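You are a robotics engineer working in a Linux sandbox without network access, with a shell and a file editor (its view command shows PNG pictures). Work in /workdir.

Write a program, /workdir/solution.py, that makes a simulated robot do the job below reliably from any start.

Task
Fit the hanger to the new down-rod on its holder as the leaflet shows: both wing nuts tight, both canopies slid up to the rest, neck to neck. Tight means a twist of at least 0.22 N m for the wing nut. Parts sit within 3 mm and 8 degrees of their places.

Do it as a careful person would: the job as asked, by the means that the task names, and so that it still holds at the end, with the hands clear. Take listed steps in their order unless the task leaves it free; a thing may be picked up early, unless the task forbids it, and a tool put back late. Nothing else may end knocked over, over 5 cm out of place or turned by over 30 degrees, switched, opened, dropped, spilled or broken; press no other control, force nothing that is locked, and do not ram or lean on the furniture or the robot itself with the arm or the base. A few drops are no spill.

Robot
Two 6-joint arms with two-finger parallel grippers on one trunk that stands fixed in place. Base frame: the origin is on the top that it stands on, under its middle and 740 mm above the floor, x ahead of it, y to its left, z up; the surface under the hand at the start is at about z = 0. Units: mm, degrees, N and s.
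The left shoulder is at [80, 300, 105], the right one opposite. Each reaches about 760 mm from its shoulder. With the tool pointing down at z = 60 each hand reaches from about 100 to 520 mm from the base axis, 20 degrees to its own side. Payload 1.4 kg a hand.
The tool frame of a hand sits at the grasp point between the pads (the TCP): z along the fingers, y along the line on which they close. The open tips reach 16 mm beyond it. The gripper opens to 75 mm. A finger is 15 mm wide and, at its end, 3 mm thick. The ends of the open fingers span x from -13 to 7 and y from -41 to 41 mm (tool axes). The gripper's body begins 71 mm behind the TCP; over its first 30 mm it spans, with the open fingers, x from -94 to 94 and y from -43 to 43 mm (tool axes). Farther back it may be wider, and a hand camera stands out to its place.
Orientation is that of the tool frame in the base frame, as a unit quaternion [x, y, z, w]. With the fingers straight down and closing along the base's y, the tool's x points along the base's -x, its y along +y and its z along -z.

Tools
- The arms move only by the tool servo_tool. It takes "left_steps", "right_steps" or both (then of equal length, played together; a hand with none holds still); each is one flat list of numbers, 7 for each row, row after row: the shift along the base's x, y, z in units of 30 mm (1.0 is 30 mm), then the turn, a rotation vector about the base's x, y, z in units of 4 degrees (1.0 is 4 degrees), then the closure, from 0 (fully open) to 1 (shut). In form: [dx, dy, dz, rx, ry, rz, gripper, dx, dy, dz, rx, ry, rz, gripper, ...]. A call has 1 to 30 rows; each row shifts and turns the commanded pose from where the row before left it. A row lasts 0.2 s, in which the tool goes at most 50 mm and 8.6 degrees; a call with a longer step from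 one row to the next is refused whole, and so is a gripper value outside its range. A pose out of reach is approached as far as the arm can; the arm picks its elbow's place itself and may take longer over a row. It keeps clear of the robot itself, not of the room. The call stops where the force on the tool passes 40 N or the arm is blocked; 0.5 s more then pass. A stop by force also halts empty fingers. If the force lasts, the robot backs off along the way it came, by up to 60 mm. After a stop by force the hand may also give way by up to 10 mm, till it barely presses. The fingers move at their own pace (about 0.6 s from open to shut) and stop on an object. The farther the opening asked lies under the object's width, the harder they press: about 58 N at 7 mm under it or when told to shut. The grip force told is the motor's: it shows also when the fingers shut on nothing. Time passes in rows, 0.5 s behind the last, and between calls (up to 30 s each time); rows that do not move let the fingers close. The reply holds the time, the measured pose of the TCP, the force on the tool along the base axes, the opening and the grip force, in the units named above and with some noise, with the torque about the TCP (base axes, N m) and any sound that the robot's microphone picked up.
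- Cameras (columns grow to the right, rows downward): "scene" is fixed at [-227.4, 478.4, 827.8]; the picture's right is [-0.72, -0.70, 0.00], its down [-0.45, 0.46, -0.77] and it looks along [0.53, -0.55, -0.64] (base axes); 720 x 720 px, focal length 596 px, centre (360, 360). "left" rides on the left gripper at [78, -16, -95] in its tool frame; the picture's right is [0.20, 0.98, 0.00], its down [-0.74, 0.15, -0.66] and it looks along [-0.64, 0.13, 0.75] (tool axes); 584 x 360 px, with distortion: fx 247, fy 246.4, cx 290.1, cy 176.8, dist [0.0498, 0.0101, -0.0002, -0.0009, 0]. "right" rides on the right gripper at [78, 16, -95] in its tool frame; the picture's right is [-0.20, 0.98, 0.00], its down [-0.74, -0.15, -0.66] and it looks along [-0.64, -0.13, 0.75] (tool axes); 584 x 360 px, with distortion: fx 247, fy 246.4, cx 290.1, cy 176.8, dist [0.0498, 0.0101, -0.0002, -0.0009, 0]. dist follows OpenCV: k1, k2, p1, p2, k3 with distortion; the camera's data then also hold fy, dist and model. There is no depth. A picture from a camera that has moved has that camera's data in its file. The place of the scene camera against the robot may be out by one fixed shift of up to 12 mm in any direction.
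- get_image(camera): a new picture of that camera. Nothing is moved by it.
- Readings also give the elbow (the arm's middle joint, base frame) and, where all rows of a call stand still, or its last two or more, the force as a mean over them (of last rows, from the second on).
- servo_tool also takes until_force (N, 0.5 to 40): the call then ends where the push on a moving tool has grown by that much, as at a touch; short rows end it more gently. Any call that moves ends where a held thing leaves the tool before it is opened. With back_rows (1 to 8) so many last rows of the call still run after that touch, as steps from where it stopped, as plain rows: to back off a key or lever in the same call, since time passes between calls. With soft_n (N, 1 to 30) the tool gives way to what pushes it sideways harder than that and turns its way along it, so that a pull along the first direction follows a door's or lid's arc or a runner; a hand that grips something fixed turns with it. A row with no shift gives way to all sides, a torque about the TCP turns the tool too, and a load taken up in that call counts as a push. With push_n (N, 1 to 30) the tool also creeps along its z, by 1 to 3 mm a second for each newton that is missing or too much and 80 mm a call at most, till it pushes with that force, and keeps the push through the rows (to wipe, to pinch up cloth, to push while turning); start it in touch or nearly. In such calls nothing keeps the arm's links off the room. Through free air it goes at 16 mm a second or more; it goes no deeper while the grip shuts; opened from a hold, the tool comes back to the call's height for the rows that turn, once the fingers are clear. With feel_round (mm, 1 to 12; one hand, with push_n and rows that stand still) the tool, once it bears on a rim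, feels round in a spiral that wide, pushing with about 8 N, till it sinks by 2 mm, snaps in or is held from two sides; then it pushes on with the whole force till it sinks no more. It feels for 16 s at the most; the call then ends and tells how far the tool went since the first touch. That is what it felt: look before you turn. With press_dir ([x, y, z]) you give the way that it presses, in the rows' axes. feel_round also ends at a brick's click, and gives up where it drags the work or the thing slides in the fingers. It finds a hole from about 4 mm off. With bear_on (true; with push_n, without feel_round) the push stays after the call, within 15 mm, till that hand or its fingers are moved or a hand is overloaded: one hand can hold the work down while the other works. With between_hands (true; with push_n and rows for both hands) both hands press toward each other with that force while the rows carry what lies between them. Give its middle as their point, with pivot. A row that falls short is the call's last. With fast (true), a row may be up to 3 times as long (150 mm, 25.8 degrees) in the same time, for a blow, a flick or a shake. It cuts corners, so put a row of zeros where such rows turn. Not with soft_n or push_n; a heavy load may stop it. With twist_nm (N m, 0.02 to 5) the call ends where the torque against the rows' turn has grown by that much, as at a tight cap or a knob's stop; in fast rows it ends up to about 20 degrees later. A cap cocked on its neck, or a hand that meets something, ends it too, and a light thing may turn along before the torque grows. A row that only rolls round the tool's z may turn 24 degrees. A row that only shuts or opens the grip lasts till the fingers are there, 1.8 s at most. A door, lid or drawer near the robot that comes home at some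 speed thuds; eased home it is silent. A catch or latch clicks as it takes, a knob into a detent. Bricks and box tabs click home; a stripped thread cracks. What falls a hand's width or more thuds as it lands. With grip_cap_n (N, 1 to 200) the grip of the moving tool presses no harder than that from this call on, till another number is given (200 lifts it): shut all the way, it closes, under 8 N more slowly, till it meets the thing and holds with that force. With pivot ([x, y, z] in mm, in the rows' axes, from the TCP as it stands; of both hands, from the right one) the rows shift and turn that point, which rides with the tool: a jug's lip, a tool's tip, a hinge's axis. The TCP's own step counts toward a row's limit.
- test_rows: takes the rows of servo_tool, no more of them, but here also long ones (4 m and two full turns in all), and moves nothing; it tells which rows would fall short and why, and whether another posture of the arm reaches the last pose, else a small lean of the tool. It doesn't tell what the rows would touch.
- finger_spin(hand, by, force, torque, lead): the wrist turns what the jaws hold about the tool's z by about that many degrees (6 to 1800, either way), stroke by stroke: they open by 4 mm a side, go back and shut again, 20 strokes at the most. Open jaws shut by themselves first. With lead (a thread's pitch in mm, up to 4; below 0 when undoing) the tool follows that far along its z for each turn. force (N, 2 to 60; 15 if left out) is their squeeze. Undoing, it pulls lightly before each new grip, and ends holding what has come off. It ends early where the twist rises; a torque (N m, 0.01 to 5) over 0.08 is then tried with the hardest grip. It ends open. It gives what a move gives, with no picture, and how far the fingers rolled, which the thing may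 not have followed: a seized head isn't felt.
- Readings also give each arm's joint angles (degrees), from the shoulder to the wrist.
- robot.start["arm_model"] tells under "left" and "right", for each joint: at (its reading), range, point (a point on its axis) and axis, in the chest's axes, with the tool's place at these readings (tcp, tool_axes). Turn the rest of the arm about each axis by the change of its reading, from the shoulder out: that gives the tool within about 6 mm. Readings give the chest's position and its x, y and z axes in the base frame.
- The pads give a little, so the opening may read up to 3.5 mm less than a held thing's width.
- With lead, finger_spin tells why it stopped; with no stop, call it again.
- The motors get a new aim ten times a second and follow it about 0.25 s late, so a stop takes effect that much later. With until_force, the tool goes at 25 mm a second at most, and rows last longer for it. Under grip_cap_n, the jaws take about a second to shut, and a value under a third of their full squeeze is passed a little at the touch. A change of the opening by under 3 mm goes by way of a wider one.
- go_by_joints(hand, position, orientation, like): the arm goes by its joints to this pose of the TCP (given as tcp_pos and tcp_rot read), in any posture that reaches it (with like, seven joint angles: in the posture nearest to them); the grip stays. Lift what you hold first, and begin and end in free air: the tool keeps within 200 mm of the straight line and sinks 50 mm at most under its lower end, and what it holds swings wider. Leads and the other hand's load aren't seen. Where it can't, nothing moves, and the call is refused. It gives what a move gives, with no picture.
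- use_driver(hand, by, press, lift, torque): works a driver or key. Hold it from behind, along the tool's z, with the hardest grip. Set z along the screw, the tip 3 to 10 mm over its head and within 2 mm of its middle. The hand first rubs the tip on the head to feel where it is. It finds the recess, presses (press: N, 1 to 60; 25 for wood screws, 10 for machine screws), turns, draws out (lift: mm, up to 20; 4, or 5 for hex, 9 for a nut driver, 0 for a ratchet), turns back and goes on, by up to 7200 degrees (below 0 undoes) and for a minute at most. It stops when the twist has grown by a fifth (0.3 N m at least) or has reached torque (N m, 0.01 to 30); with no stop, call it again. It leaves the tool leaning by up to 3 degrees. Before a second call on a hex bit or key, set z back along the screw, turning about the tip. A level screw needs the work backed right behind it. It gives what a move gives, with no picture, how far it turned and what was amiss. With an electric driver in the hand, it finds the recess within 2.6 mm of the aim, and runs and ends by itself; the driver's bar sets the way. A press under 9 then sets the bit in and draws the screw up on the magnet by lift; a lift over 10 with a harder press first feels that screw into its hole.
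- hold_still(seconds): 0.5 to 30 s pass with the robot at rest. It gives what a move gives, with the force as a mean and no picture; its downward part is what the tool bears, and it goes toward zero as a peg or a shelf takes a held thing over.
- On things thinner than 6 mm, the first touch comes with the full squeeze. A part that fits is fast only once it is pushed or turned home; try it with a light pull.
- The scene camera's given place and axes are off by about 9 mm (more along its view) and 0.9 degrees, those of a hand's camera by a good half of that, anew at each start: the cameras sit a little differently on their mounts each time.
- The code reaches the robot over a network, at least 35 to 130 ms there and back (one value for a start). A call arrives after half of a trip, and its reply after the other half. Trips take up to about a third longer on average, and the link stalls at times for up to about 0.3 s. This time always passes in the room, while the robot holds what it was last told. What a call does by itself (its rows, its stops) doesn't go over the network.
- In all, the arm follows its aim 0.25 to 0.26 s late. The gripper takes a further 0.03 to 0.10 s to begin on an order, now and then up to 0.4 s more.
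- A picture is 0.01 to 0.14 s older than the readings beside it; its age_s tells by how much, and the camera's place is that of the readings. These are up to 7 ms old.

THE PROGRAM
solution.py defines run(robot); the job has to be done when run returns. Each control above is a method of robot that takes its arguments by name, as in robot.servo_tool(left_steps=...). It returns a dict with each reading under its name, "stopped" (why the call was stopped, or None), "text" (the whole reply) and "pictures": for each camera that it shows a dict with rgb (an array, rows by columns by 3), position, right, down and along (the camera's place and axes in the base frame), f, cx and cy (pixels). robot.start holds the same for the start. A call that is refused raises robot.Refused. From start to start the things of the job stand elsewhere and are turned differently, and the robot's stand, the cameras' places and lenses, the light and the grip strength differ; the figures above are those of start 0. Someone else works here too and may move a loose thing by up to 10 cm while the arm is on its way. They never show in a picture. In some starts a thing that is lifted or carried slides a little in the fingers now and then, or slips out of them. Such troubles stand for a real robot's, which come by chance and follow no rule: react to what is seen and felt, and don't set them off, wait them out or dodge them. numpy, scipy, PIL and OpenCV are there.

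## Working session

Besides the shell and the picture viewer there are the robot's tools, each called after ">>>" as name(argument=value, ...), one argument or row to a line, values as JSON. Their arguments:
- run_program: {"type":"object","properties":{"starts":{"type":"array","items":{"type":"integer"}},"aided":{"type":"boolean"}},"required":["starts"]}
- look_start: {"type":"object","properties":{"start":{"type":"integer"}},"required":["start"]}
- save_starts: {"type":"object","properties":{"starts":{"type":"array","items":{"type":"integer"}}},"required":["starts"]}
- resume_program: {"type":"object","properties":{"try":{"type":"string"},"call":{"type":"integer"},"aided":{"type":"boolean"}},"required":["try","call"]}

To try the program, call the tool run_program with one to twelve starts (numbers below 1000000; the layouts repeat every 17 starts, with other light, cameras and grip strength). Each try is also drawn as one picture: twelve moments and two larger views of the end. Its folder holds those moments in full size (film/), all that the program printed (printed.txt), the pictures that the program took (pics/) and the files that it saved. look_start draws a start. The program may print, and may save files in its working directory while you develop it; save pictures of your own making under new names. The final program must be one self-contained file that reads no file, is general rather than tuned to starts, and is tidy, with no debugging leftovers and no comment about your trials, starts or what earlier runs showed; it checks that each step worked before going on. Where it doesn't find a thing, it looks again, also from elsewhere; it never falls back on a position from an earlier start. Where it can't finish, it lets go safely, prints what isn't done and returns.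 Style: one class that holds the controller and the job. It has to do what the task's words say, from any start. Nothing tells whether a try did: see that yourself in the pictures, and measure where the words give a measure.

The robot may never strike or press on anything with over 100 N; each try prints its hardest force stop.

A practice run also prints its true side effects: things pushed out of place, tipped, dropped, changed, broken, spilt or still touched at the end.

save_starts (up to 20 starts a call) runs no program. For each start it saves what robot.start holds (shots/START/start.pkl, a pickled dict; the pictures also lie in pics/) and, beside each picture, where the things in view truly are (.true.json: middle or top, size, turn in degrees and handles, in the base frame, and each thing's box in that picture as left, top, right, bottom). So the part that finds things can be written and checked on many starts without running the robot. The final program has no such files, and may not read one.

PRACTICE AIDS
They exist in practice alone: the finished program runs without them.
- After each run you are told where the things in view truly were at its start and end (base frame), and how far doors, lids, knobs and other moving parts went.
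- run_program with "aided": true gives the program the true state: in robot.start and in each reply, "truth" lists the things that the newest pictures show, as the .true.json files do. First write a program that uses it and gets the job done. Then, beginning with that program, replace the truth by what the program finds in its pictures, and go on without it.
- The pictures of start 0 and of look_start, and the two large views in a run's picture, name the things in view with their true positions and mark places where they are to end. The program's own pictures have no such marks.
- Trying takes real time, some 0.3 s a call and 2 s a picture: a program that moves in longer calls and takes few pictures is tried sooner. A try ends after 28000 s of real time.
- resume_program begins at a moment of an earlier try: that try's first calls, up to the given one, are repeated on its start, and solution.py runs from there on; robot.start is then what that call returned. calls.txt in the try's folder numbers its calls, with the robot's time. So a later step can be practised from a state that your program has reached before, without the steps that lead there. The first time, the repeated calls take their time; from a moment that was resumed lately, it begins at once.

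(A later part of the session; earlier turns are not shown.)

>>> run_program(
  starts=[1384,1385,1386,1387,1388,1389,1390,1391,1392,1393,1394,1395],
)

```text
start 1384: the program ran to its end; ended at 1407 s after 849 calls; force stops 0; side effects: none; picture: runs/034_start1384/film.png
truly, at the start (base frame, mm): hanger bolt middle [570.0, -7.0, 21.0], turned 134.0 degrees; hanger bolt middle [260.0, -219.0, 21.0], turned -129.0 degrees; hanger strap middle [269.0, -356.0, 2.0], turned -81.0 degrees; new down-rod middle [181.0, -676.0, 9.0], turned 61.0 degrees; rubber reel middle [600.0, -108.0, 9.0], turned 96.0 degrees; hanger strap middle [384.0, -519.0, 2.0], turned -72.0 degrees; wide washer middle [385.0, -88.0, 9.0], turned -62.0 degrees; wide washer middle [378.0, -163.0, 9.0], turned -106.0 degrees; new canopy middle [438.0, -694.0, 26.0], turned 129.0 degrees; new canopy middle [342.0, -783.0, 26.0], turned 101.0 degrees; wing nut middle [503.0, 18.0, 9.0], turned -18.0 degrees; wing nut middle [448.0, -128.0, 17.0], turned -70.0 degrees; black plug middle [399.0, 217.0, 7.0], turned -90.0 degrees; yellow plug middle [399.0, 158.0, 7.0], turned -90.0 degrees; hanger leaflet middle [606.0, -450.0, 214.0], turned -90.0 degrees; yellow test lead middle [287.0, 100.0, 3.0]
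truly, at the end (base frame, mm): hanger bolt middle [460.0, -350.0, 56.0], turned 84.0 degrees; hanger strap middle [460.0, -319.0, 42.0], turned 89.0 degrees; new down-rod middle [461.0, -485.0, 53.0], turned 90.0 degrees; brass bush middle [460.0, -286.0, 53.0], turned 6.0 degrees; rubber reel middle [460.0, -286.0, 52.0], turned -153.0 degrees; hanger strap middle [460.0, -318.0, 63.0], turned 89.0 degrees; wide washer middle [460.0, -285.0, 66.0], turned -81.0 degrees; wide washer middle [460.0, -350.0, 66.0], turned 36.0 degrees; new canopy middle [461.0, -531.0, 52.0], turned -90.0 degrees; new canopy middle [461.0, -585.0, 52.0], turned 91.0 degrees; wing nut middle [460.0, -286.0, 76.0], turned -60.0 degrees; wing nut middle [460.0, -350.0, 76.0], turned -77.0 degrees; hanger leaflet middle [606.0, -450.0, 214.0], turned -90.0 degrees
Setback with the reel: the reel is not where it should be.
Setback with the first canopy: a place is out of reach.
The hanger and both canopies are fitted.

start 1385: the program ran to its end; ended at 1526 s after 878 calls; force stops 0; side effects: none; picture: runs/034_start1385/film.png
truly, at the start (base frame, mm): hanger bolt middle [373.0, 346.0, 29.0], turned 179.0 degrees; hanger bolt middle [190.0, 194.0, 21.0], turned 144.0 degrees; hanger strap middle [274.0, 205.0, 2.0], turned -107.0 degrees; new down-rod middle [156.0, -71.0, 9.0], turned 85.0 degrees; rubber reel middle [396.0, 207.0, 9.0], turned 26.0 degrees; hanger strap middle [326.0, -19.0, 4.0], turned -80.0 degrees; wide washer middle [421.0, 341.0, 9.0], turned -116.0 degrees; wide washer middle [361.0, 387.0, 9.0], turned -63.0 degrees; new canopy middle [428.0, -336.0, 26.0], turned -44.0 degrees; new canopy middle [398.0, -183.0, 26.0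], turned 22.0 degrees; wing nut middle [329.0, 495.0, 9.0], turned -56.0 degrees; wing nut middle [593.0, 360.0, 9.0], turned 138.0 degrees; yellow plug middle [399.0, 542.0, 7.0], turned -90.0 degrees; hanger leaflet middle [606.0, 50.0, 214.0], turned -90.0 degrees; yellow test lead middle [287.0, 600.0, 3.0]; yellow plug middle [399.0, 658.0, 7.0], turned -90.0 degrees
truly, at the end (base frame, mm): hanger bolt middle [460.0, 214.0, 56.0], turned -35.0 degrees; hanger bolt middle [460.0, 150.0, 56.0], turned -36.0 degrees; hanger strap middle [460.0, 182.0, 42.0], turned -90.0 degrees; new down-rod middle [461.0, 15.0, 53.0], turned 90.0 degrees; rubber reel middle [460.0, 214.0, 52.0], turned -108.0 degrees; hanger strap middle [461.0, 182.0, 63.0], turned -90.0 degrees; wide washer middle [461.0, 150.0, 66.0], turned -159.0 degrees; wide washer middle [460.0, 215.0, 66.0], turned 82.0 degrees; new canopy middle [460.0, -85.0, 52.0], turned 89.0 degrees; new canopy middle [461.0, -32.0, 52.0], turned -90.0 degrees; wing nut middle [460.0, 150.0, 76.0], turned -81.0 degrees; wing nut middle [460.0, 214.0, 76.0], turned -176.0 degrees; hanger leaflet middle [606.0, 50.0, 214.0], turned -90.0 degrees; yellow test lead middle [287.0, 600.0, 3.0]; yellow plug middle [399.0, 542.0, 7.0], turned -90.0 degrees; yellow plug middle [399.0, 658.0, 7.0], turned -90.0 degrees
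The hanger and both canopies are fitted.

start 1386: the program ran to its end; ended at 9048 s after 4172 calls; force stops 0; side effects: hg rod on the floor; picture: runs/034_start1386/film.png
truly, at the start (base frame, mm): hanger bolt middle [522.0, 421.0, 29.0], turned -106.0 degrees; hanger bolt middle [438.0, 448.0, 29.0], turned 37.0 degrees; hanger strap middle [255.0, 202.0, 2.0], turned -73.0 degrees; new down-rod middle [148.0, 100.0, 9.0], turned -104.0 degrees; brass bush middle [330.0, 583.0, 9.0], turned 29.0 degrees; rubber reel middle [394.0, 151.0, 9.0], turned -77.0 degrees; hanger strap middle [369.0, 63.0, 2.0], turned -79.0 degrees; wide washer middle [411.0, 507.0, 9.0], turned -55.0 degrees; wide washer middle [359.0, 441.0, 9.0], turned -71.0 degrees; new canopy middle [579.0, -187.0, 26.0], turned -145.0 degrees; new canopy middle [393.0, -214.0, 26.0], turned -108.0 degrees; wing nut middle [495.0, 613.0, 9.0], turned 141.0 degrees; wing nut middle [575.0, 423.0, 9.0], turned 28.0 degrees; yellow test lead middle [287.0, 700.0, 3.0]; yellow plug middle [399.0, 642.0, 7.0], turned -90.0 degrees; yellow plug middle [399.0, 758.0, 7.0], turned -90.0 degrees
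truly, at the end (base frame, mm): hanger bolt middle [460.0, 250.0, 56.0], turned 30.0 degrees; hanger bolt middle [460.0, 314.0, 56.0], turned 30.0 degrees; hanger strap middle [460.0, 282.0, 42.0], turned 90.0 degrees; brass bush middle [459.0, 314.0, 53.0], turned -13.0 degrees; rubber reel middle [394.0, 151.0, 9.0], turned -77.0 degrees; hanger strap middle [369.0, 63.0, 2.0], turned -79.0 degrees; wide washer middle [411.0, 507.0, 9.0], turned -55.0 degrees; wide washer middle [359.0, 441.0, 9.0], turned -71.0 degrees; new canopy middle [579.0, -187.0, 26.0], turned -145.0 degrees; new canopy middle [393.0, -214.0, 26.0], turned -108.0 degrees; wing nut middle [495.0, 613.0, 9.0], turned 141.0 degrees; wing nut middle [575.0, 423.0, 9.0], turned 28.0 degrees; yellow test lead middle [287.0, 700.0, 3.0]; yellow plug middle [399.0, 642.0, 7.0], turned -90.0 degrees; yellow plug middle [399.0, 758.0, 7.0], turned -90.0 degrees; black plug middle [399.0, 817.0, 7.0], turned -90.0 degrees
Setback with the rod: the arm was stopped on its way.
Setback with the rod: no way was found to take the rod.
Setback with the rod: no way was found to take the rod.
Setback with the rod: no way was found to take the rod.
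Setback with the rod: no way was found to take the rod.
Setback with the rod: no way was found to take the rod.
Setback with the rod: no way was found to take the rod.
Setback with the rod: no way was found to take the rod.
Setback with the rod: no way was found to take the rod.
Setback with the rod: no way was found to take the rod.
Setback with the rod: no way was found to take the rod.
Setback with the rod: no way was found to take the rod.
Setback with the rod: no way was found to take the rod.
Setback with the rod: no way was found to take the rod.
Setback with the rod: no way was found to take the rod.
Setback with the rod: no way was found to take the rod.
Setback with the rod: no way was found to take the rod.
Setback with the rod: no way was found to take the rod.
Setback with the rod: no way was found to take the rod.
Setback with the rod: no way was found to take the rod.
Setback with the rod: no way was found to take the rod.
Setback with the rod: no way was found to take the rod.
Setback with the rod: no way was found to take the rod.
Setback with the rod: no way was found to take the rod.
Setback with the rod: no way was found to take the rod.
Setback with the rod: no way was found to take the rod.
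Setback with the rod: no way was found to take the rod.
Setback with the rod: no way was found to take the rod.
Setback with the rod: no way was found to take the rod.
Setback with the rod: no way was found to take the rod.
Setback with the rod: no way was found to take the rod.
Stopped: the rod could not be fitted
Not fitted: the rod, the reel, the upper strap, the outer washer, the inner washer, the inner wing nut, the outer wing nut, the first canopy, the second canopy

start 1387: the program ran to its end; ended at 1957 s after 1174 calls; force stops 0; side effects: none; picture: runs/034_start1387/film.png
truly, at the start (base frame, mm): hanger bolt middle [326.0, -245.0, 21.0], turned -67.0 degrees; hanger bolt middle [441.0, -197.0, 21.0], turned -161.0 degrees; hanger strap middle [336.0, -351.0, 2.0], turned -80.0 degrees; new down-rod middle [115.0, -601.0, 9.0], turned -59.0 degrees; brass bush middle [371.0, -202.0, 9.0], turned -39.0 degrees; rubber reel middle [158.0, -227.0, 9.0], turned 0.0 degrees; hanger strap middle [225.0, -394.0, 2.0], turned -76.0 degrees; wide washer middle [260.0, -37.0, 17.0], turned -90.0 degrees; wide washer middle [326.0, -119.0, 9.0], turned -65.0 degrees; new canopy middle [366.0, -506.0, 26.0], turned 34.0 degrees; wing nut middle [358.0, -63.0, 17.0], turned 35.0 degrees; wing nut middle [559.0, -112.0, 9.0], turned 150.0 degrees; black plug middle [349.0, 267.0, 7.0], turned -90.0 degrees; yellow plug middle [349.0, 208.0, 7.0], turned -90.0 degrees; hanger leaflet middle [556.0, -400.0, 214.0], turned -90.0 degrees; yellow plug middle [349.0, 92.0, 7.0], turned -90.0 degrees
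truly, at the end (base frame, mm): hanger strap middle [410.0, -268.0, 63.0], turned 90.0 degrees; new down-rod middle [411.0, -435.0, 53.0], turned -90.0 degrees; rubber reel middle [411.0, -236.0, 52.0], turned 121.0 degrees; hanger strap middle [410.0, -268.0, 42.0], turned -91.0 degrees; wide washer middle [410.0, -236.0, 66.0], turned -106.0 degrees; wide washer middle [410.0, -300.0, 66.0], turned -171.0 degrees; new canopy middle [411.0, -481.0, 52.0], turned -90.0 degrees; new canopy middle [411.0, -535.0, 52.0], turned 90.0 degrees; wing nut middle [410.0, -300.0, 76.0], turned -67.0 degrees; wing nut middle [410.0, -236.0, 76.0], turned -73.0 degrees; hanger leaflet middle [556.0, -400.0, 214.0], turned -90.0 degrees; black plug middle [349.0, 267.0, 7.0], turned -90.0 degrees; yellow plug middle [349.0, 208.0, 7.0], turned -90.0 degrees; yellow test lead middle [237.0, 150.0, 3.0]
Setback with the lower strap: the strap does not go onto its place.
Setback with the inner washer: the washer is not where it should be.
Setback with the outer wing nut: the wing nut is not where it should be.
The hanger and both canopies are fitted.

start 1388: the program ran to its end; ended at 1546 s after 973 calls; force stops 0; side effects: none; picture: runs/034_start1388/film.png
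truly, at the start (base frame, mm): hanger bolt middle [508.0, 359.0, 21.0], turned -3.0 degrees; hanger strap middle [385.0, 82.0, 2.0], turned -119.0 degrees; new down-rod middle [269.0, -196.0, 9.0], turned -6.0 degrees; brass bush middle [397.0, 216.0, 17.0], turned 127.0 degrees; rubber reel middle [462.0, 341.0, 9.0], turned -91.0 degrees; hanger strap middle [271.0, -30.0, 2.0], turned -87.0 degrees; wide washer middle [357.0, 270.0, 9.0], turned -115.0 degrees; wide washer middle [359.0, 189.0, 9.0], turned -99.0 degrees; new canopy middle [414.0, -370.0, 26.0], turned 99.0 degrees; new canopy middle [381.0, -453.0, 26.0], turned 64.0 degrees; wing nut middle [207.0, 137.0, 9.0], turned 88.0 degrees; wing nut middle [478.0, 108.0, 9.0], turned 124.0 degrees; yellow plug middle [399.0, 392.0, 7.0], turned -90.0 degrees; yellow test lead middle [287.0, 450.0, 3.0]; yellow plug middle [399.0, 508.0, 7.0], turned -90.0 degrees; hanger leaflet middle [606.0, -100.0, 214.0], turned -90.0 degrees
truly, at the end (base frame, mm): hanger bolt middle [460.0, 64.0, 56.0], turned -36.0 degrees; hanger bolt middle [460.0, 0.0, 56.0], turned 85.0 degrees; hanger strap middle [460.0, 32.0, 63.0], turned 90.0 degrees; new down-rod middle [460.0, -134.0, 53.0], turned 90.0 degrees; rubber reel middle [460.0, 64.0, 52.0], turned -138.0 degrees; hanger strap middle [460.0, 32.0, 42.0], turned -91.0 degrees; wide washer middle [460.0, 1.0, 66.0], turned 3.0 degrees; wide washer middle [460.0, 65.0, 66.0], turned -131.0 degrees; new canopy middle [460.0, -181.0, 52.0], turned -90.0 degrees; new canopy middle [460.0, -235.0, 52.0], turned 90.0 degrees; wing nut middle [460.0, 0.0, 76.0], turned 143.0 degrees; wing nut middle [460.0, 64.0, 76.0], turned 64.0 degrees; hanger leaflet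 middle [606.0, -100.0, 214.0], turned -90.0 degrees; yellow test lead middle [287.0, 450.0, 3.0]; yellow plug middle [399.0, 508.0, 7.0], turned -90.0 degrees; black plug middle [399.0, 567.0, 7.0], turned -90.0 degrees
Setback with the outer bolt: the bolt is not where it should be.
Setback with the lower strap: the strap does not go onto its place.
Setback with the inner wing nut: the hand is held off the wing nut.
The hanger and both canopies are fitted.

start 1389: the program ran to its end; ended at 1383 s after 785 calls; force stops 0; side effects: none; picture: runs/034_start1389/film.png
truly, at the start (base frame, mm): hanger bolt middle [273.0, -115.0, 21.0], turned 34.0 degrees; hanger strap middle [383.0, -32.0, 2.0], turned -74.0 degrees; new down-rod middle [347.0, -290.0, 12.0], turned 16.0 degrees; brass bush middle [176.0, 311.0, 9.0], turned -76.0 degrees; rubber reel middle [626.0, 253.0, 9.0], turned 5.0 degrees; hanger strap middle [361.0, -170.0, 3.0], turned -69.0 degrees; wide washer middle [386.0, 263.0, 9.0], turned -113.0 degrees; wide washer middle [436.0, 251.0, 9.0], turned -57.0 degrees; new canopy middle [325.0, -397.0, 26.0], turned 160.0 degrees; new canopy middle [454.0, -580.0, 26.0], turned 60.0 degrees; wing nut middle [423.0, 76.0, 9.0], turned -91.0 degrees; wing nut middle [212.0, -100.0, 9.0], turned -37.0 degrees; yellow plug middle [399.0, 392.0, 7.0], turned -90.0 degrees; yellow test lead middle [287.0, 450.0, 3.0]; yellow plug middle [399.0, 508.0, 7.0], turned -90.0 degrees; hanger leaflet middle [606.0, -100.0, 214.0], turned -90.0 degrees
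truly, at the end (base frame, mm): hanger bolt middle [465.0, 64.0, 59.0], turned -92.0 degrees; hanger strap middle [461.0, 32.0, 45.0], turned -91.0 degrees; new down-rod middle [461.0, -135.0, 53.0], turned -91.0 degrees; rubber reel middle [465.0, 64.0, 56.0], turned -139.0 degrees; hanger strap middle [466.0, 31.0, 66.0], turned -92.0 degrees; wide washer middle [467.0, 0.0, 68.0], turned -87.0 degrees; wide washer middle [468.0, 65.0, 69.0], turned -83.0 degrees; new canopy middle [325.0, -397.0, 26.0], turned 160.0 degrees; new canopy middle [454.0, -580.0, 26.0], turned 60.0 degrees; wing nut middle [471.0, 64.0, 79.0], turned 2.0 degrees; wing nut middle [469.0, 0.0, 78.0], turned 70.0 degrees; yellow test lead middle [287.0, 450.0, 3.0]; yellow plug middle [399.0, 392.0, 7.0], turned -90.0 degrees
r: the hand was stopped.
Setback with the inner wing nut: the hand is held off the wing nut.
Setback with the outer wing nut: the wing nut was missed.
Setback with the outer wing nut: the wing nut is not where it should be.
Setback with the outer wing nut: no way was found to take the wing nut.
Setback with the outer wing nut: no way was found to take the wing nut.
Setback with the outer wing nut: no way was found to take the wing nut.
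Setback with the outer wing nut: no way was found to take the wing nut.
Setback with the outer wing nut: no way was found to take the wing nut.
Setback with the outer wing nut: no way was found to take the wing nut.
Setback with the outer wing nut: no way was found to take the wing nut.
Setback with the outer wing nut: no way was found to take the wing nut.
Setback with the outer wing nut: no way was found to take the wing nut.
Setback with the outer wing nut: no way was found to take the wing nut.
Setback with the outer wing nut: no way was found to take the wing nut.
Setback with the outer wing nut: no way was found to take the wing nut.
Setback with the outer wing nut: no way was found to take the wing nut.
Setback with the outer wing nut: no way was found to take the wing nut.
Setback with the outer wing nut: no way was found to take the wing nut.
Setback with the outer wing nut: no way was found to take the wing nut.
Setback with the outer wing nut: no way was found to take the wing nut.
Setback with the outer wing nut: no way was found to take the wing nut.
Setback with the outer wing nut: no way was found to take the wing nut.
Setback with the outer wing nut: no way was found to take the wing nut.
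Setback with the outer wing nut: no way was found to take the wing nut.
Setback with the outer wing nut: no way was found to take the wing nut.
Setback with the outer wing nut: no way was found to take the wing nut.
Setback with the outer wing nut: no way was found to take the wing nut.
Setback with the outer wing nut: no way was found to take the wing nut.
Setback with the outer wing nut: no way was found to take the wing nut.
Setback with the outer wing nut: no way was found to take the wing nut.
Setback with the outer wing nut: no way was found to take the wing nut.
Setback with the outer wing nut: no way was found to take the wing nut.
Setback with the outer wing nut: no way was found to take the wing nut.
Stopped: the outer wing nut could not be fitted
Not fitted: the outer wing nut, the first canopy, the second canopy

start 1390: the program ran to its end; ended at 1372 s after 845 calls; force stops 0; side effects: none; picture: runs/034_start1390/film.png
truly, at the start (base frame, mm): hanger bolt middle [335.0, 592.0, 21.0], turned -154.0 degrees; hanger bolt middle [379.0, 600.0, 21.0], turned 4.0 degrees; hanger strap middle [322.0, 300.0, 14.0], turned -102.0 degrees; new down-rod middle [193.0, -51.0, 9.0], turned -57.0 degrees; rubber reel middle [226.0, 141.0, 9.0], turned 158.0 degrees; hanger strap middle [363.0, 108.0, 2.0], turned -110.0 degrees; wide washer middle [355.0, 493.0, 9.0], turned -122.0 degrees; wide washer middle [420.0, 432.0, 9.0], turned -58.0 degrees; new canopy middle [449.0, -34.0, 26.0], turned 78.0 degrees; new canopy middle [607.0, -209.0, 26.0], turned -9.0 degrees; wing nut middle [214.0, 378.0, 9.0], turned -146.0 degrees; wing nut middle [174.0, 432.0, 9.0], turned -78.0 degrees; yellow test lead middle [287.0, 700.0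, 3.0]; yellow plug middle [399.0, 642.0, 7.0], turned -90.0 degrees; yellow plug middle [399.0, 758.0, 7.0], turned -90.0 degrees; black plug middle [399.0, 817.0, 7.0], turned -90.0 degrees
truly, at the end (base frame, mm): hanger strap middle [460.0, 281.0, 42.0], turned -90.0 degrees; new down-rod middle [460.0, 115.0, 53.0], turned -90.0 degrees; rubber reel middle [461.0, 314.0, 52.0], turned -3.0 degrees; hanger strap middle [460.0, 282.0, 63.0], turned -91.0 degrees; wide washer middle [460.0, 314.0, 66.0], turned 53.0 degrees; wide washer middle [460.0, 250.0, 66.0], turned -54.0 degrees; new canopy middle [460.0, 14.0, 52.0], turned 91.0 degrees; new canopy middle [460.0, 68.0, 52.0], turned -90.0 degrees; wing nut middle [460.0, 250.0, 76.0], turned -68.0 degrees; wing nut middle [460.0, 314.0, 76.0], turned 178.0 degrees; hanger leaflet middle [606.0, 150.0, 214.0], turned -90.0 degrees
Setback with the second canopy: the arm was stopped on its way.
Setback with the second canopy: the canopy is not where it should be.
The hanger and both canopies are fitted.

start 1391: the program ran to its end; ended at 1423 s after 894 calls; force stops 0; side effects: none; picture: runs/034_start1391/film.png
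truly, at the start (base frame, mm): hanger bolt middle [611.0, 395.0, 21.0], turned 80.0 degrees; hanger bolt middle [318.0, 497.0, 21.0], turned 156.0 degrees; hanger strap middle [388.0, 91.0, 2.0], turned -101.0 degrees; new down-rod middle [142.0, -35.0, 9.0], turned -94.0 degrees; brass bush middle [464.0, 380.0, 17.0], turned 17.0 degrees; rubber reel middle [456.0, 280.0, 13.0], turned -150.0 degrees; hanger strap middle [305.0, 69.0, 12.0], turned -70.0 degrees; wide washer middle [322.0, 393.0, 9.0], turned -105.0 degrees; wide washer middle [408.0, 367.0, 9.0], turned -71.0 degrees; new canopy middle [251.0, -335.0, 26.0], turned 69.0 degrees; new canopy middle [589.0, -327.0, 26.0], turned -32.0 degrees; wing nut middle [432.0, 413.0, 17.0], turned -3.0 degrees; wing nut middle [465.0, 98.0, 17.0], turned -97.0 degrees; yellow plug middle [399.0, 542.0, 7.0], turned -90.0 degrees; hanger leaflet middle [606.0, 47.0, 214.0], turned -90.0 degrees; yellow test lead middle [287.0, 600.0, 3.0]
truly, at the end (base frame, mm): hanger strap middle [460.0, 182.0, 63.0], turned 90.0 degrees; new down-rod middle [461.0, 15.0, 53.0], turned -90.0 degrees; rubber reel middle [460.0, 214.0, 52.0], turned -153.0 degrees; hanger strap middle [460.0, 182.0, 42.0], turned 89.0 degrees; wide washer middle [460.0, 214.0, 66.0], turned -95.0 degrees; wide washer middle [461.0, 150.0, 66.0], turned 20.0 degrees; new canopy middle [461.0, -32.0, 52.0], turned -90.0 degrees; new canopy middle [461.0, -85.0, 52.0], turned 89.0 degrees; wing nut middle [460.0, 214.0, 76.0], turned -91.0 degrees; wing nut middle [460.0, 150.0, 76.0], turned -96.0 degrees; hanger leaflet middle [606.0, 47.0, 214.0], turned -90.0 degrees; yellow test lead middle [287.0, 600.0, 3.0]; yellow plug middle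 [399.0, 542.0, 7.0], turned -90.0 degrees; yellow plug middle [399.0, 658.0, 7.0], turned -90.0 degrees; black plug middle [399.0, 717.0, 7.0], turned -90.0 degrees
Setback with the first canopy: the hand was stopped.
Setback with the second canopy: the canopy has slipped.
The hanger and both canopies are fitted.

start 1392: the program ran to its end; ended at 1576 s after 914 calls; force stops 0; side effects: none; picture: runs/034_start1392/film.png
truly, at the start (base frame, mm): hanger bolt middle [154.0, -44.0, 21.0], turned -18.0 degrees; hanger bolt middle [586.0, 107.0, 21.0], turned 93.0 degrees; hanger strap middle [262.0, -162.0, 2.0], turned -99.0 degrees; new down-rod middle [241.0, -495.0, 12.0], turned -180.0 degrees; brass bush middle [508.0, 21.0, 17.0], turned -68.0 degrees; rubber reel middle [633.0, 22.0, 9.0], turned -169.0 degrees; hanger strap middle [351.0, -129.0, 8.0], turned -81.0 degrees; wide washer middle [413.0, 38.0, 9.0], turned -78.0 degrees; wide washer middle [395.0, 83.0, 9.0], turned -91.0 degrees; new canopy middle [426.0, -618.0, 26.0], turned -84.0 degrees; new canopy middle [442.0, -387.0, 26.0], turned 158.0 degrees; wing nut middle [560.0, 57.0, 9.0], turned 50.0 degrees; yellow plug middle [399.0, 242.0, 7.0], turned -90.0 degrees; yellow plug middle [399.0, 358.0, 7.0], turned -90.0 degrees; yellow test lead middle [287.0, 300.0, 3.0]; black plug middle [399.0, 417.0, 7.0], turned -90.0 degrees
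truly, at the end (base frame, mm): hanger bolt middle [460.0, -86.0, 56.0], turned 145.0 degrees; hanger strap middle [460.0, -118.0, 42.0], turned 90.0 degrees; new down-rod middle [461.0, -285.0, 53.0], turned 90.0 degrees; rubber reel middle [460.0, -87.0, 52.0], turned -106.0 degrees; hanger strap middle [460.0, -118.0, 63.0], turned -91.0 degrees; wide washer middle [460.0, -150.0, 66.0], turned -115.0 degrees; wide washer middle [460.0, -85.0, 66.0], turned -99.0 degrees; new canopy middle [461.0, -385.0, 52.0], turned 90.0 degrees; new canopy middle [461.0, -332.0, 52.0], turned -90.0 degrees; wing nut middle [460.0, -86.0, 76.0], turned -56.0 degrees; wing nut middle [460.0, -150.0, 76.0], turned 142.0 degrees; hanger leaflet middle [606.0, -250.0, 214.0], turned -90.0 degrees; yellow test lead middle [287.0, 300.0, 3.0]; black plug middle [399.0, 417.0, 7.0], turned -90.0 degrees; yellow plug middle [399.0, 358.0, 7.0], turned -90.0 degrees; yellow plug middle [399.0, 242.0, 7.0], turned -90.0 degrees
Setback with the reel: the reel is not where it should be.
Setback with the upper strap: the hand was stopped.
The hanger and both canopies are fitted.

start 1393: the program ran to its end; ended at 1871 s after 1022 calls; force stops 6, the hardest at 60 N; side effects: none; picture: runs/034_start1393/film.png
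truly, at the start (base frame, mm): hanger bolt middle [507.0, 494.0, 21.0], turned -119.0 degrees; hanger bolt middle [272.0, 237.0, 21.0], turned -38.0 degrees; hanger strap middle [373.0, 197.0, 2.0], turned -69.0 degrees; new down-rod middle [175.0, -161.0, 11.0], turned -19.0 degrees; brass bush middle [470.0, 270.0, 9.0], turned -136.0 degrees; rubber reel middle [560.0, 465.0, 9.0], turned -66.0 degrees; hanger strap middle [386.0, -33.0, 2.0], turned -64.0 degrees; wide washer middle [379.0, 410.0, 9.0], turned -99.0 degrees; wide washer middle [395.0, 359.0, 9.0], turned -106.0 degrees; new canopy middle [415.0, -297.0, 26.0], turned 34.0 degrees; new canopy middle [608.0, -279.0, 26.0], turned -62.0 degrees; wing nut middle [525.0, 312.0, 17.0], turned 12.0 degrees; wing nut middle [242.0, 279.0, 9.0], turned 152.0 degrees; yellow plug middle [399.0, 542.0, 7.0], turned -90.0 degrees; hanger leaflet middle [608.0, 51.0, 214.0], turned -91.0 degrees; yellow test lead middle [287.0, 600.0, 3.0]
truly, at the end (base frame, mm): hanger bolt middle [460.0, 150.0, 56.0], turned -156.0 degrees; hanger bolt middle [460.0, 214.0, 56.0], turned 84.0 degrees; hanger strap middle [460.0, 182.0, 42.0], turned 90.0 degrees; new down-rod middle [461.0, 15.0, 53.0], turned 90.0 degrees; rubber reel middle [460.0, 213.0, 52.0], turned 129.0 degrees; hanger strap middle [460.0, 182.0, 63.0], turned -91.0 degrees; wide washer middle [460.0, 214.0, 66.0], turned -136.0 degrees; wide washer middle [460.0, 150.0, 66.0], turned 22.0 degrees; new canopy middle [461.0, -31.0, 52.0], turned -90.0 degrees; new canopy middle [461.0, -85.0, 52.0], turned 90.0 degrees; wing nut middle [460.0, 214.0, 76.0], turned 91.0 degrees; wing nut middle [460.0, 150.0, 76.0], turned 88.0 degrees;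 hanger leaflet middle [608.0, 51.0, 214.0], turned -91.0 degrees; yellow test lead middle [287.0, 600.0, 3.0]; yellow plug middle [399.0, 542.0, 7.0], turned -90.0 degrees; yellow plug middle [399.0, 658.0, 7.0], turned -90.0 degrees
Setback with the outer washer: the washer is not where it should be.
Setback with the inner wing nut: the arm was stopped on its way.
Setback with the outer wing nut: the wing nut is not where it should be.
Setback with the outer wing nut: the hand was stopped.
Setback with the outer wing nut: the hand was stopped.
Setback with the outer wing nut: the hand was stopped.
Setback with the outer wing nut: the hand was stopped.
Setback with the outer wing nut: the hand was stopped.
Setback with the outer wing nut: the hand was stopped.
Setback with the first canopy: the canopy is not where it should be.
The hanger and both canopies are fitted.

start 1394: the program ran to its end; ended at 1538 s after 875 calls; force stops 0; side effects: none; picture: runs/034_start1394/film.png
truly, at the start (base frame, mm): hanger bolt middle [467.0, 48.0, 21.0], turned 70.0 degrees; hanger bolt middle [255.0, 270.0, 21.0], turned 145.0 degrees; hanger strap middle [315.0, 15.0, 14.0], turned -77.0 degrees; new down-rod middle [251.0, -219.0, 9.0], turned 81.0 degrees; brass bush middle [555.0, 98.0, 9.0], turned 55.0 degrees; rubber reel middle [579.0, 330.0, 9.0], turned -83.0 degrees; hanger strap middle [355.0, -228.0, 2.0], turned -81.0 degrees; wide washer middle [428.0, 187.0, 9.0], turned -98.0 degrees; new canopy middle [353.0, -646.0, 26.0], turned 138.0 degrees; new canopy middle [438.0, -401.0, 26.0], turned 11.0 degrees; wing nut middle [209.0, 141.0, 9.0], turned -107.0 degrees; wing nut middle [384.0, -72.0, 9.0], turned 161.0 degrees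; yellow plug middle [399.0, 342.0, 7.0], turned -90.0 degrees; yellow test lead middle [287.0, 400.0, 3.0]; yellow plug middle [399.0, 458.0, 7.0], turned -90.0 degrees; hanger leaflet middle [606.0, -150.0, 214.0], turned -90.0 degrees
truly, at the end (base frame, mm): hanger bolt middle [460.0, -50.0, 56.0], turned -96.0 degrees; hanger bolt middle [460.0, 14.0, 56.0], turned 84.0 degrees; hanger strap middle [460.0, -18.0, 63.0], turned -90.0 degrees; new down-rod middle [460.0, -184.0, 53.0], turned -90.0 degrees; rubber reel middle [461.0, 14.0, 52.0], turned -115.0 degrees; hanger strap middle [460.0, -18.0, 42.0], turned 89.0 degrees; wide washer middle [460.0, 14.0, 66.0], turned 6.0 degrees; wide washer middle [460.0, -49.0, 66.0], turned -36.0 degrees; new canopy middle [460.0, -285.0, 52.0], turned 90.0 degrees; new canopy middle [460.0, -231.0, 52.0], turned -90.0 degrees; wing nut middle [460.0, 14.0, 76.0], turned -104.0 degrees; wing nut middle [460.0, -50.0, 76.0], turned 133.0 degrees; hanger leaflet middle [606.0, -150.0, 214.0], turned -90.0 degrees; yellow test lead middle [287.0, 400.0, 3.0]; black plug middle [399.0, 517.0, 7.0], turned -90.0 degrees; yellow plug middle [399.0, 458.0, 7.0], turned -90.0 degrees
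Setback with the rod: the canopy is not where it should be.
The hanger and both canopies are fitted.

start 1395: the program ran to its end; ended at 1328 s after 783 calls; force stops 1, the hardest at 40 N; side effects: none; picture: runs/034_start1395/film.png
truly, at the start (base frame, mm): hanger bolt middle [197.0, 239.0, 21.0], turned -169.0 degrees; hanger bolt middle [232.0, 170.0, 21.0], turned -157.0 degrees; hanger strap middle [400.0, 294.0, 2.0], turned -100.0 degrees; new down-rod middle [407.0, -78.0, 9.0], turned 75.0 degrees; brass bush middle [471.0, 369.0, 9.0], turned 97.0 degrees; rubber reel middle [505.0, 566.0, 14.0], turned -43.0 degrees; hanger strap middle [369.0, 150.0, 2.0], turned -113.0 degrees; wide washer middle [351.0, 506.0, 9.0], turned -65.0 degrees; wide washer middle [421.0, 512.0, 9.0], turned -108.0 degrees; new canopy middle [217.0, -195.0, 26.0], turned -67.0 degrees; new canopy middle [332.0, -291.0, 26.0], turned -59.0 degrees; wing nut middle [579.0, 472.0, 9.0], turned -26.0 degrees; wing nut middle [565.0, 407.0, 9.0], turned 25.0 degrees; yellow test lead middle [287.0, 700.0, 3.0]; yellow plug middle [399.0, 642.0, 7.0], turned -90.0 degrees; black plug middle [399.0, 817.0, 7.0], turned -90.0 degrees
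truly, at the end (base frame, mm): hanger strap middle [459.0, 282.0, 42.0], turned 90.0 degrees; new down-rod middle [461.0, 115.0, 53.0], turned 90.0 degrees; rubber reel middle [460.0, 314.0, 52.0], turned 153.0 degrees; hanger strap middle [460.0, 282.0, 63.0], turned 89.0 degrees; wide washer middle [460.0, 315.0, 66.0], turned 81.0 degrees; wide washer middle [460.0, 250.0, 66.0], turned -7.0 degrees; new canopy middle [461.0, 69.0, 52.0], turned -90.0 degrees; new canopy middle [461.0, 15.0, 52.0], turned 89.0 degrees; wing nut middle [460.0, 250.0, 76.0], turned 13.0 degrees; wing nut middle [460.0, 314.0, 76.0], turned 112.0 degrees; hanger leaflet middle [606.0, 150.0, 214.0], turned -90.0 degrees
The hanger and both canopies are fitted.
```

```bash
cd /workdir; cmp solution.py final_034.py && echo "solution.py is the tested version"; grep -v "no way" runs/034_start1389/printed.txt; python -c "
import cv2
im=[cv2.imread(f'runs/034_start{k}/film.png') for k in (1386,1389)]
im=[cv2.resize(i,(900,900*im[0].shape[0]//im[0].shape[1]),interpolation=cv2.INTER_AREA) for i in im]
cv2.imwrite('tmp/a.png',cv2.hconcat(im))"
```

```text
solution.py is the tested version
Setback with the rod: the rod has slipped.
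Setback with the outer washer: the washer is not where it should be.
Setback with the inner washer: the hand was stopped.
Setback with the inner wing nut: the hand is held off the wing nut.
Setback with the outer wing nut: the wing nut was missed.
Setback with the outer wing nut: the wing nut is not where it should be.
Stopped: the outer wing nut could not be fitted
Not fitted: the outer wing nut, the first canopy, the second canopy
```

View /workdir/tmp/a.png

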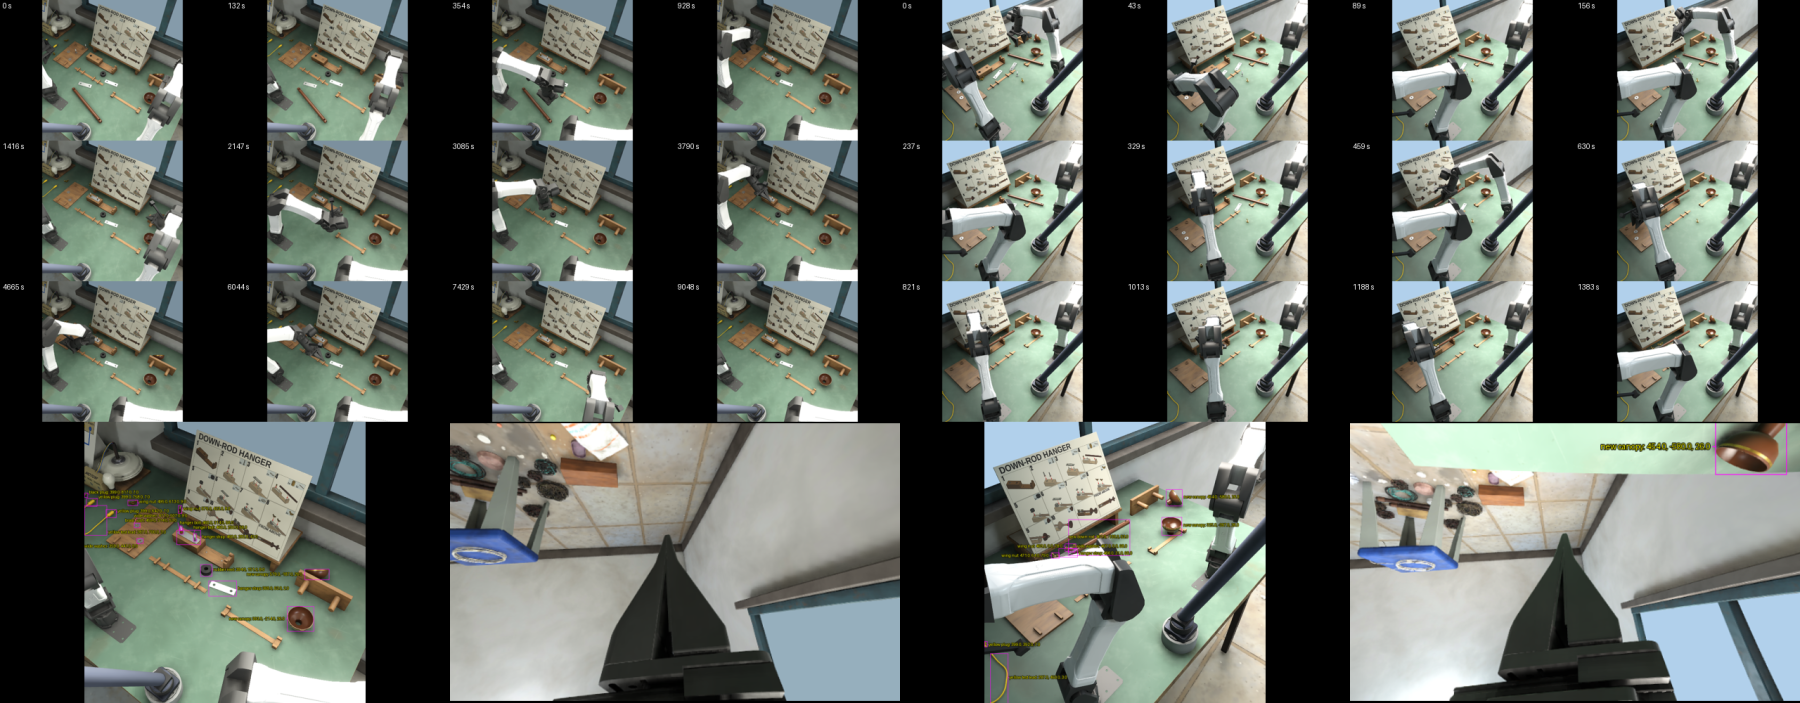

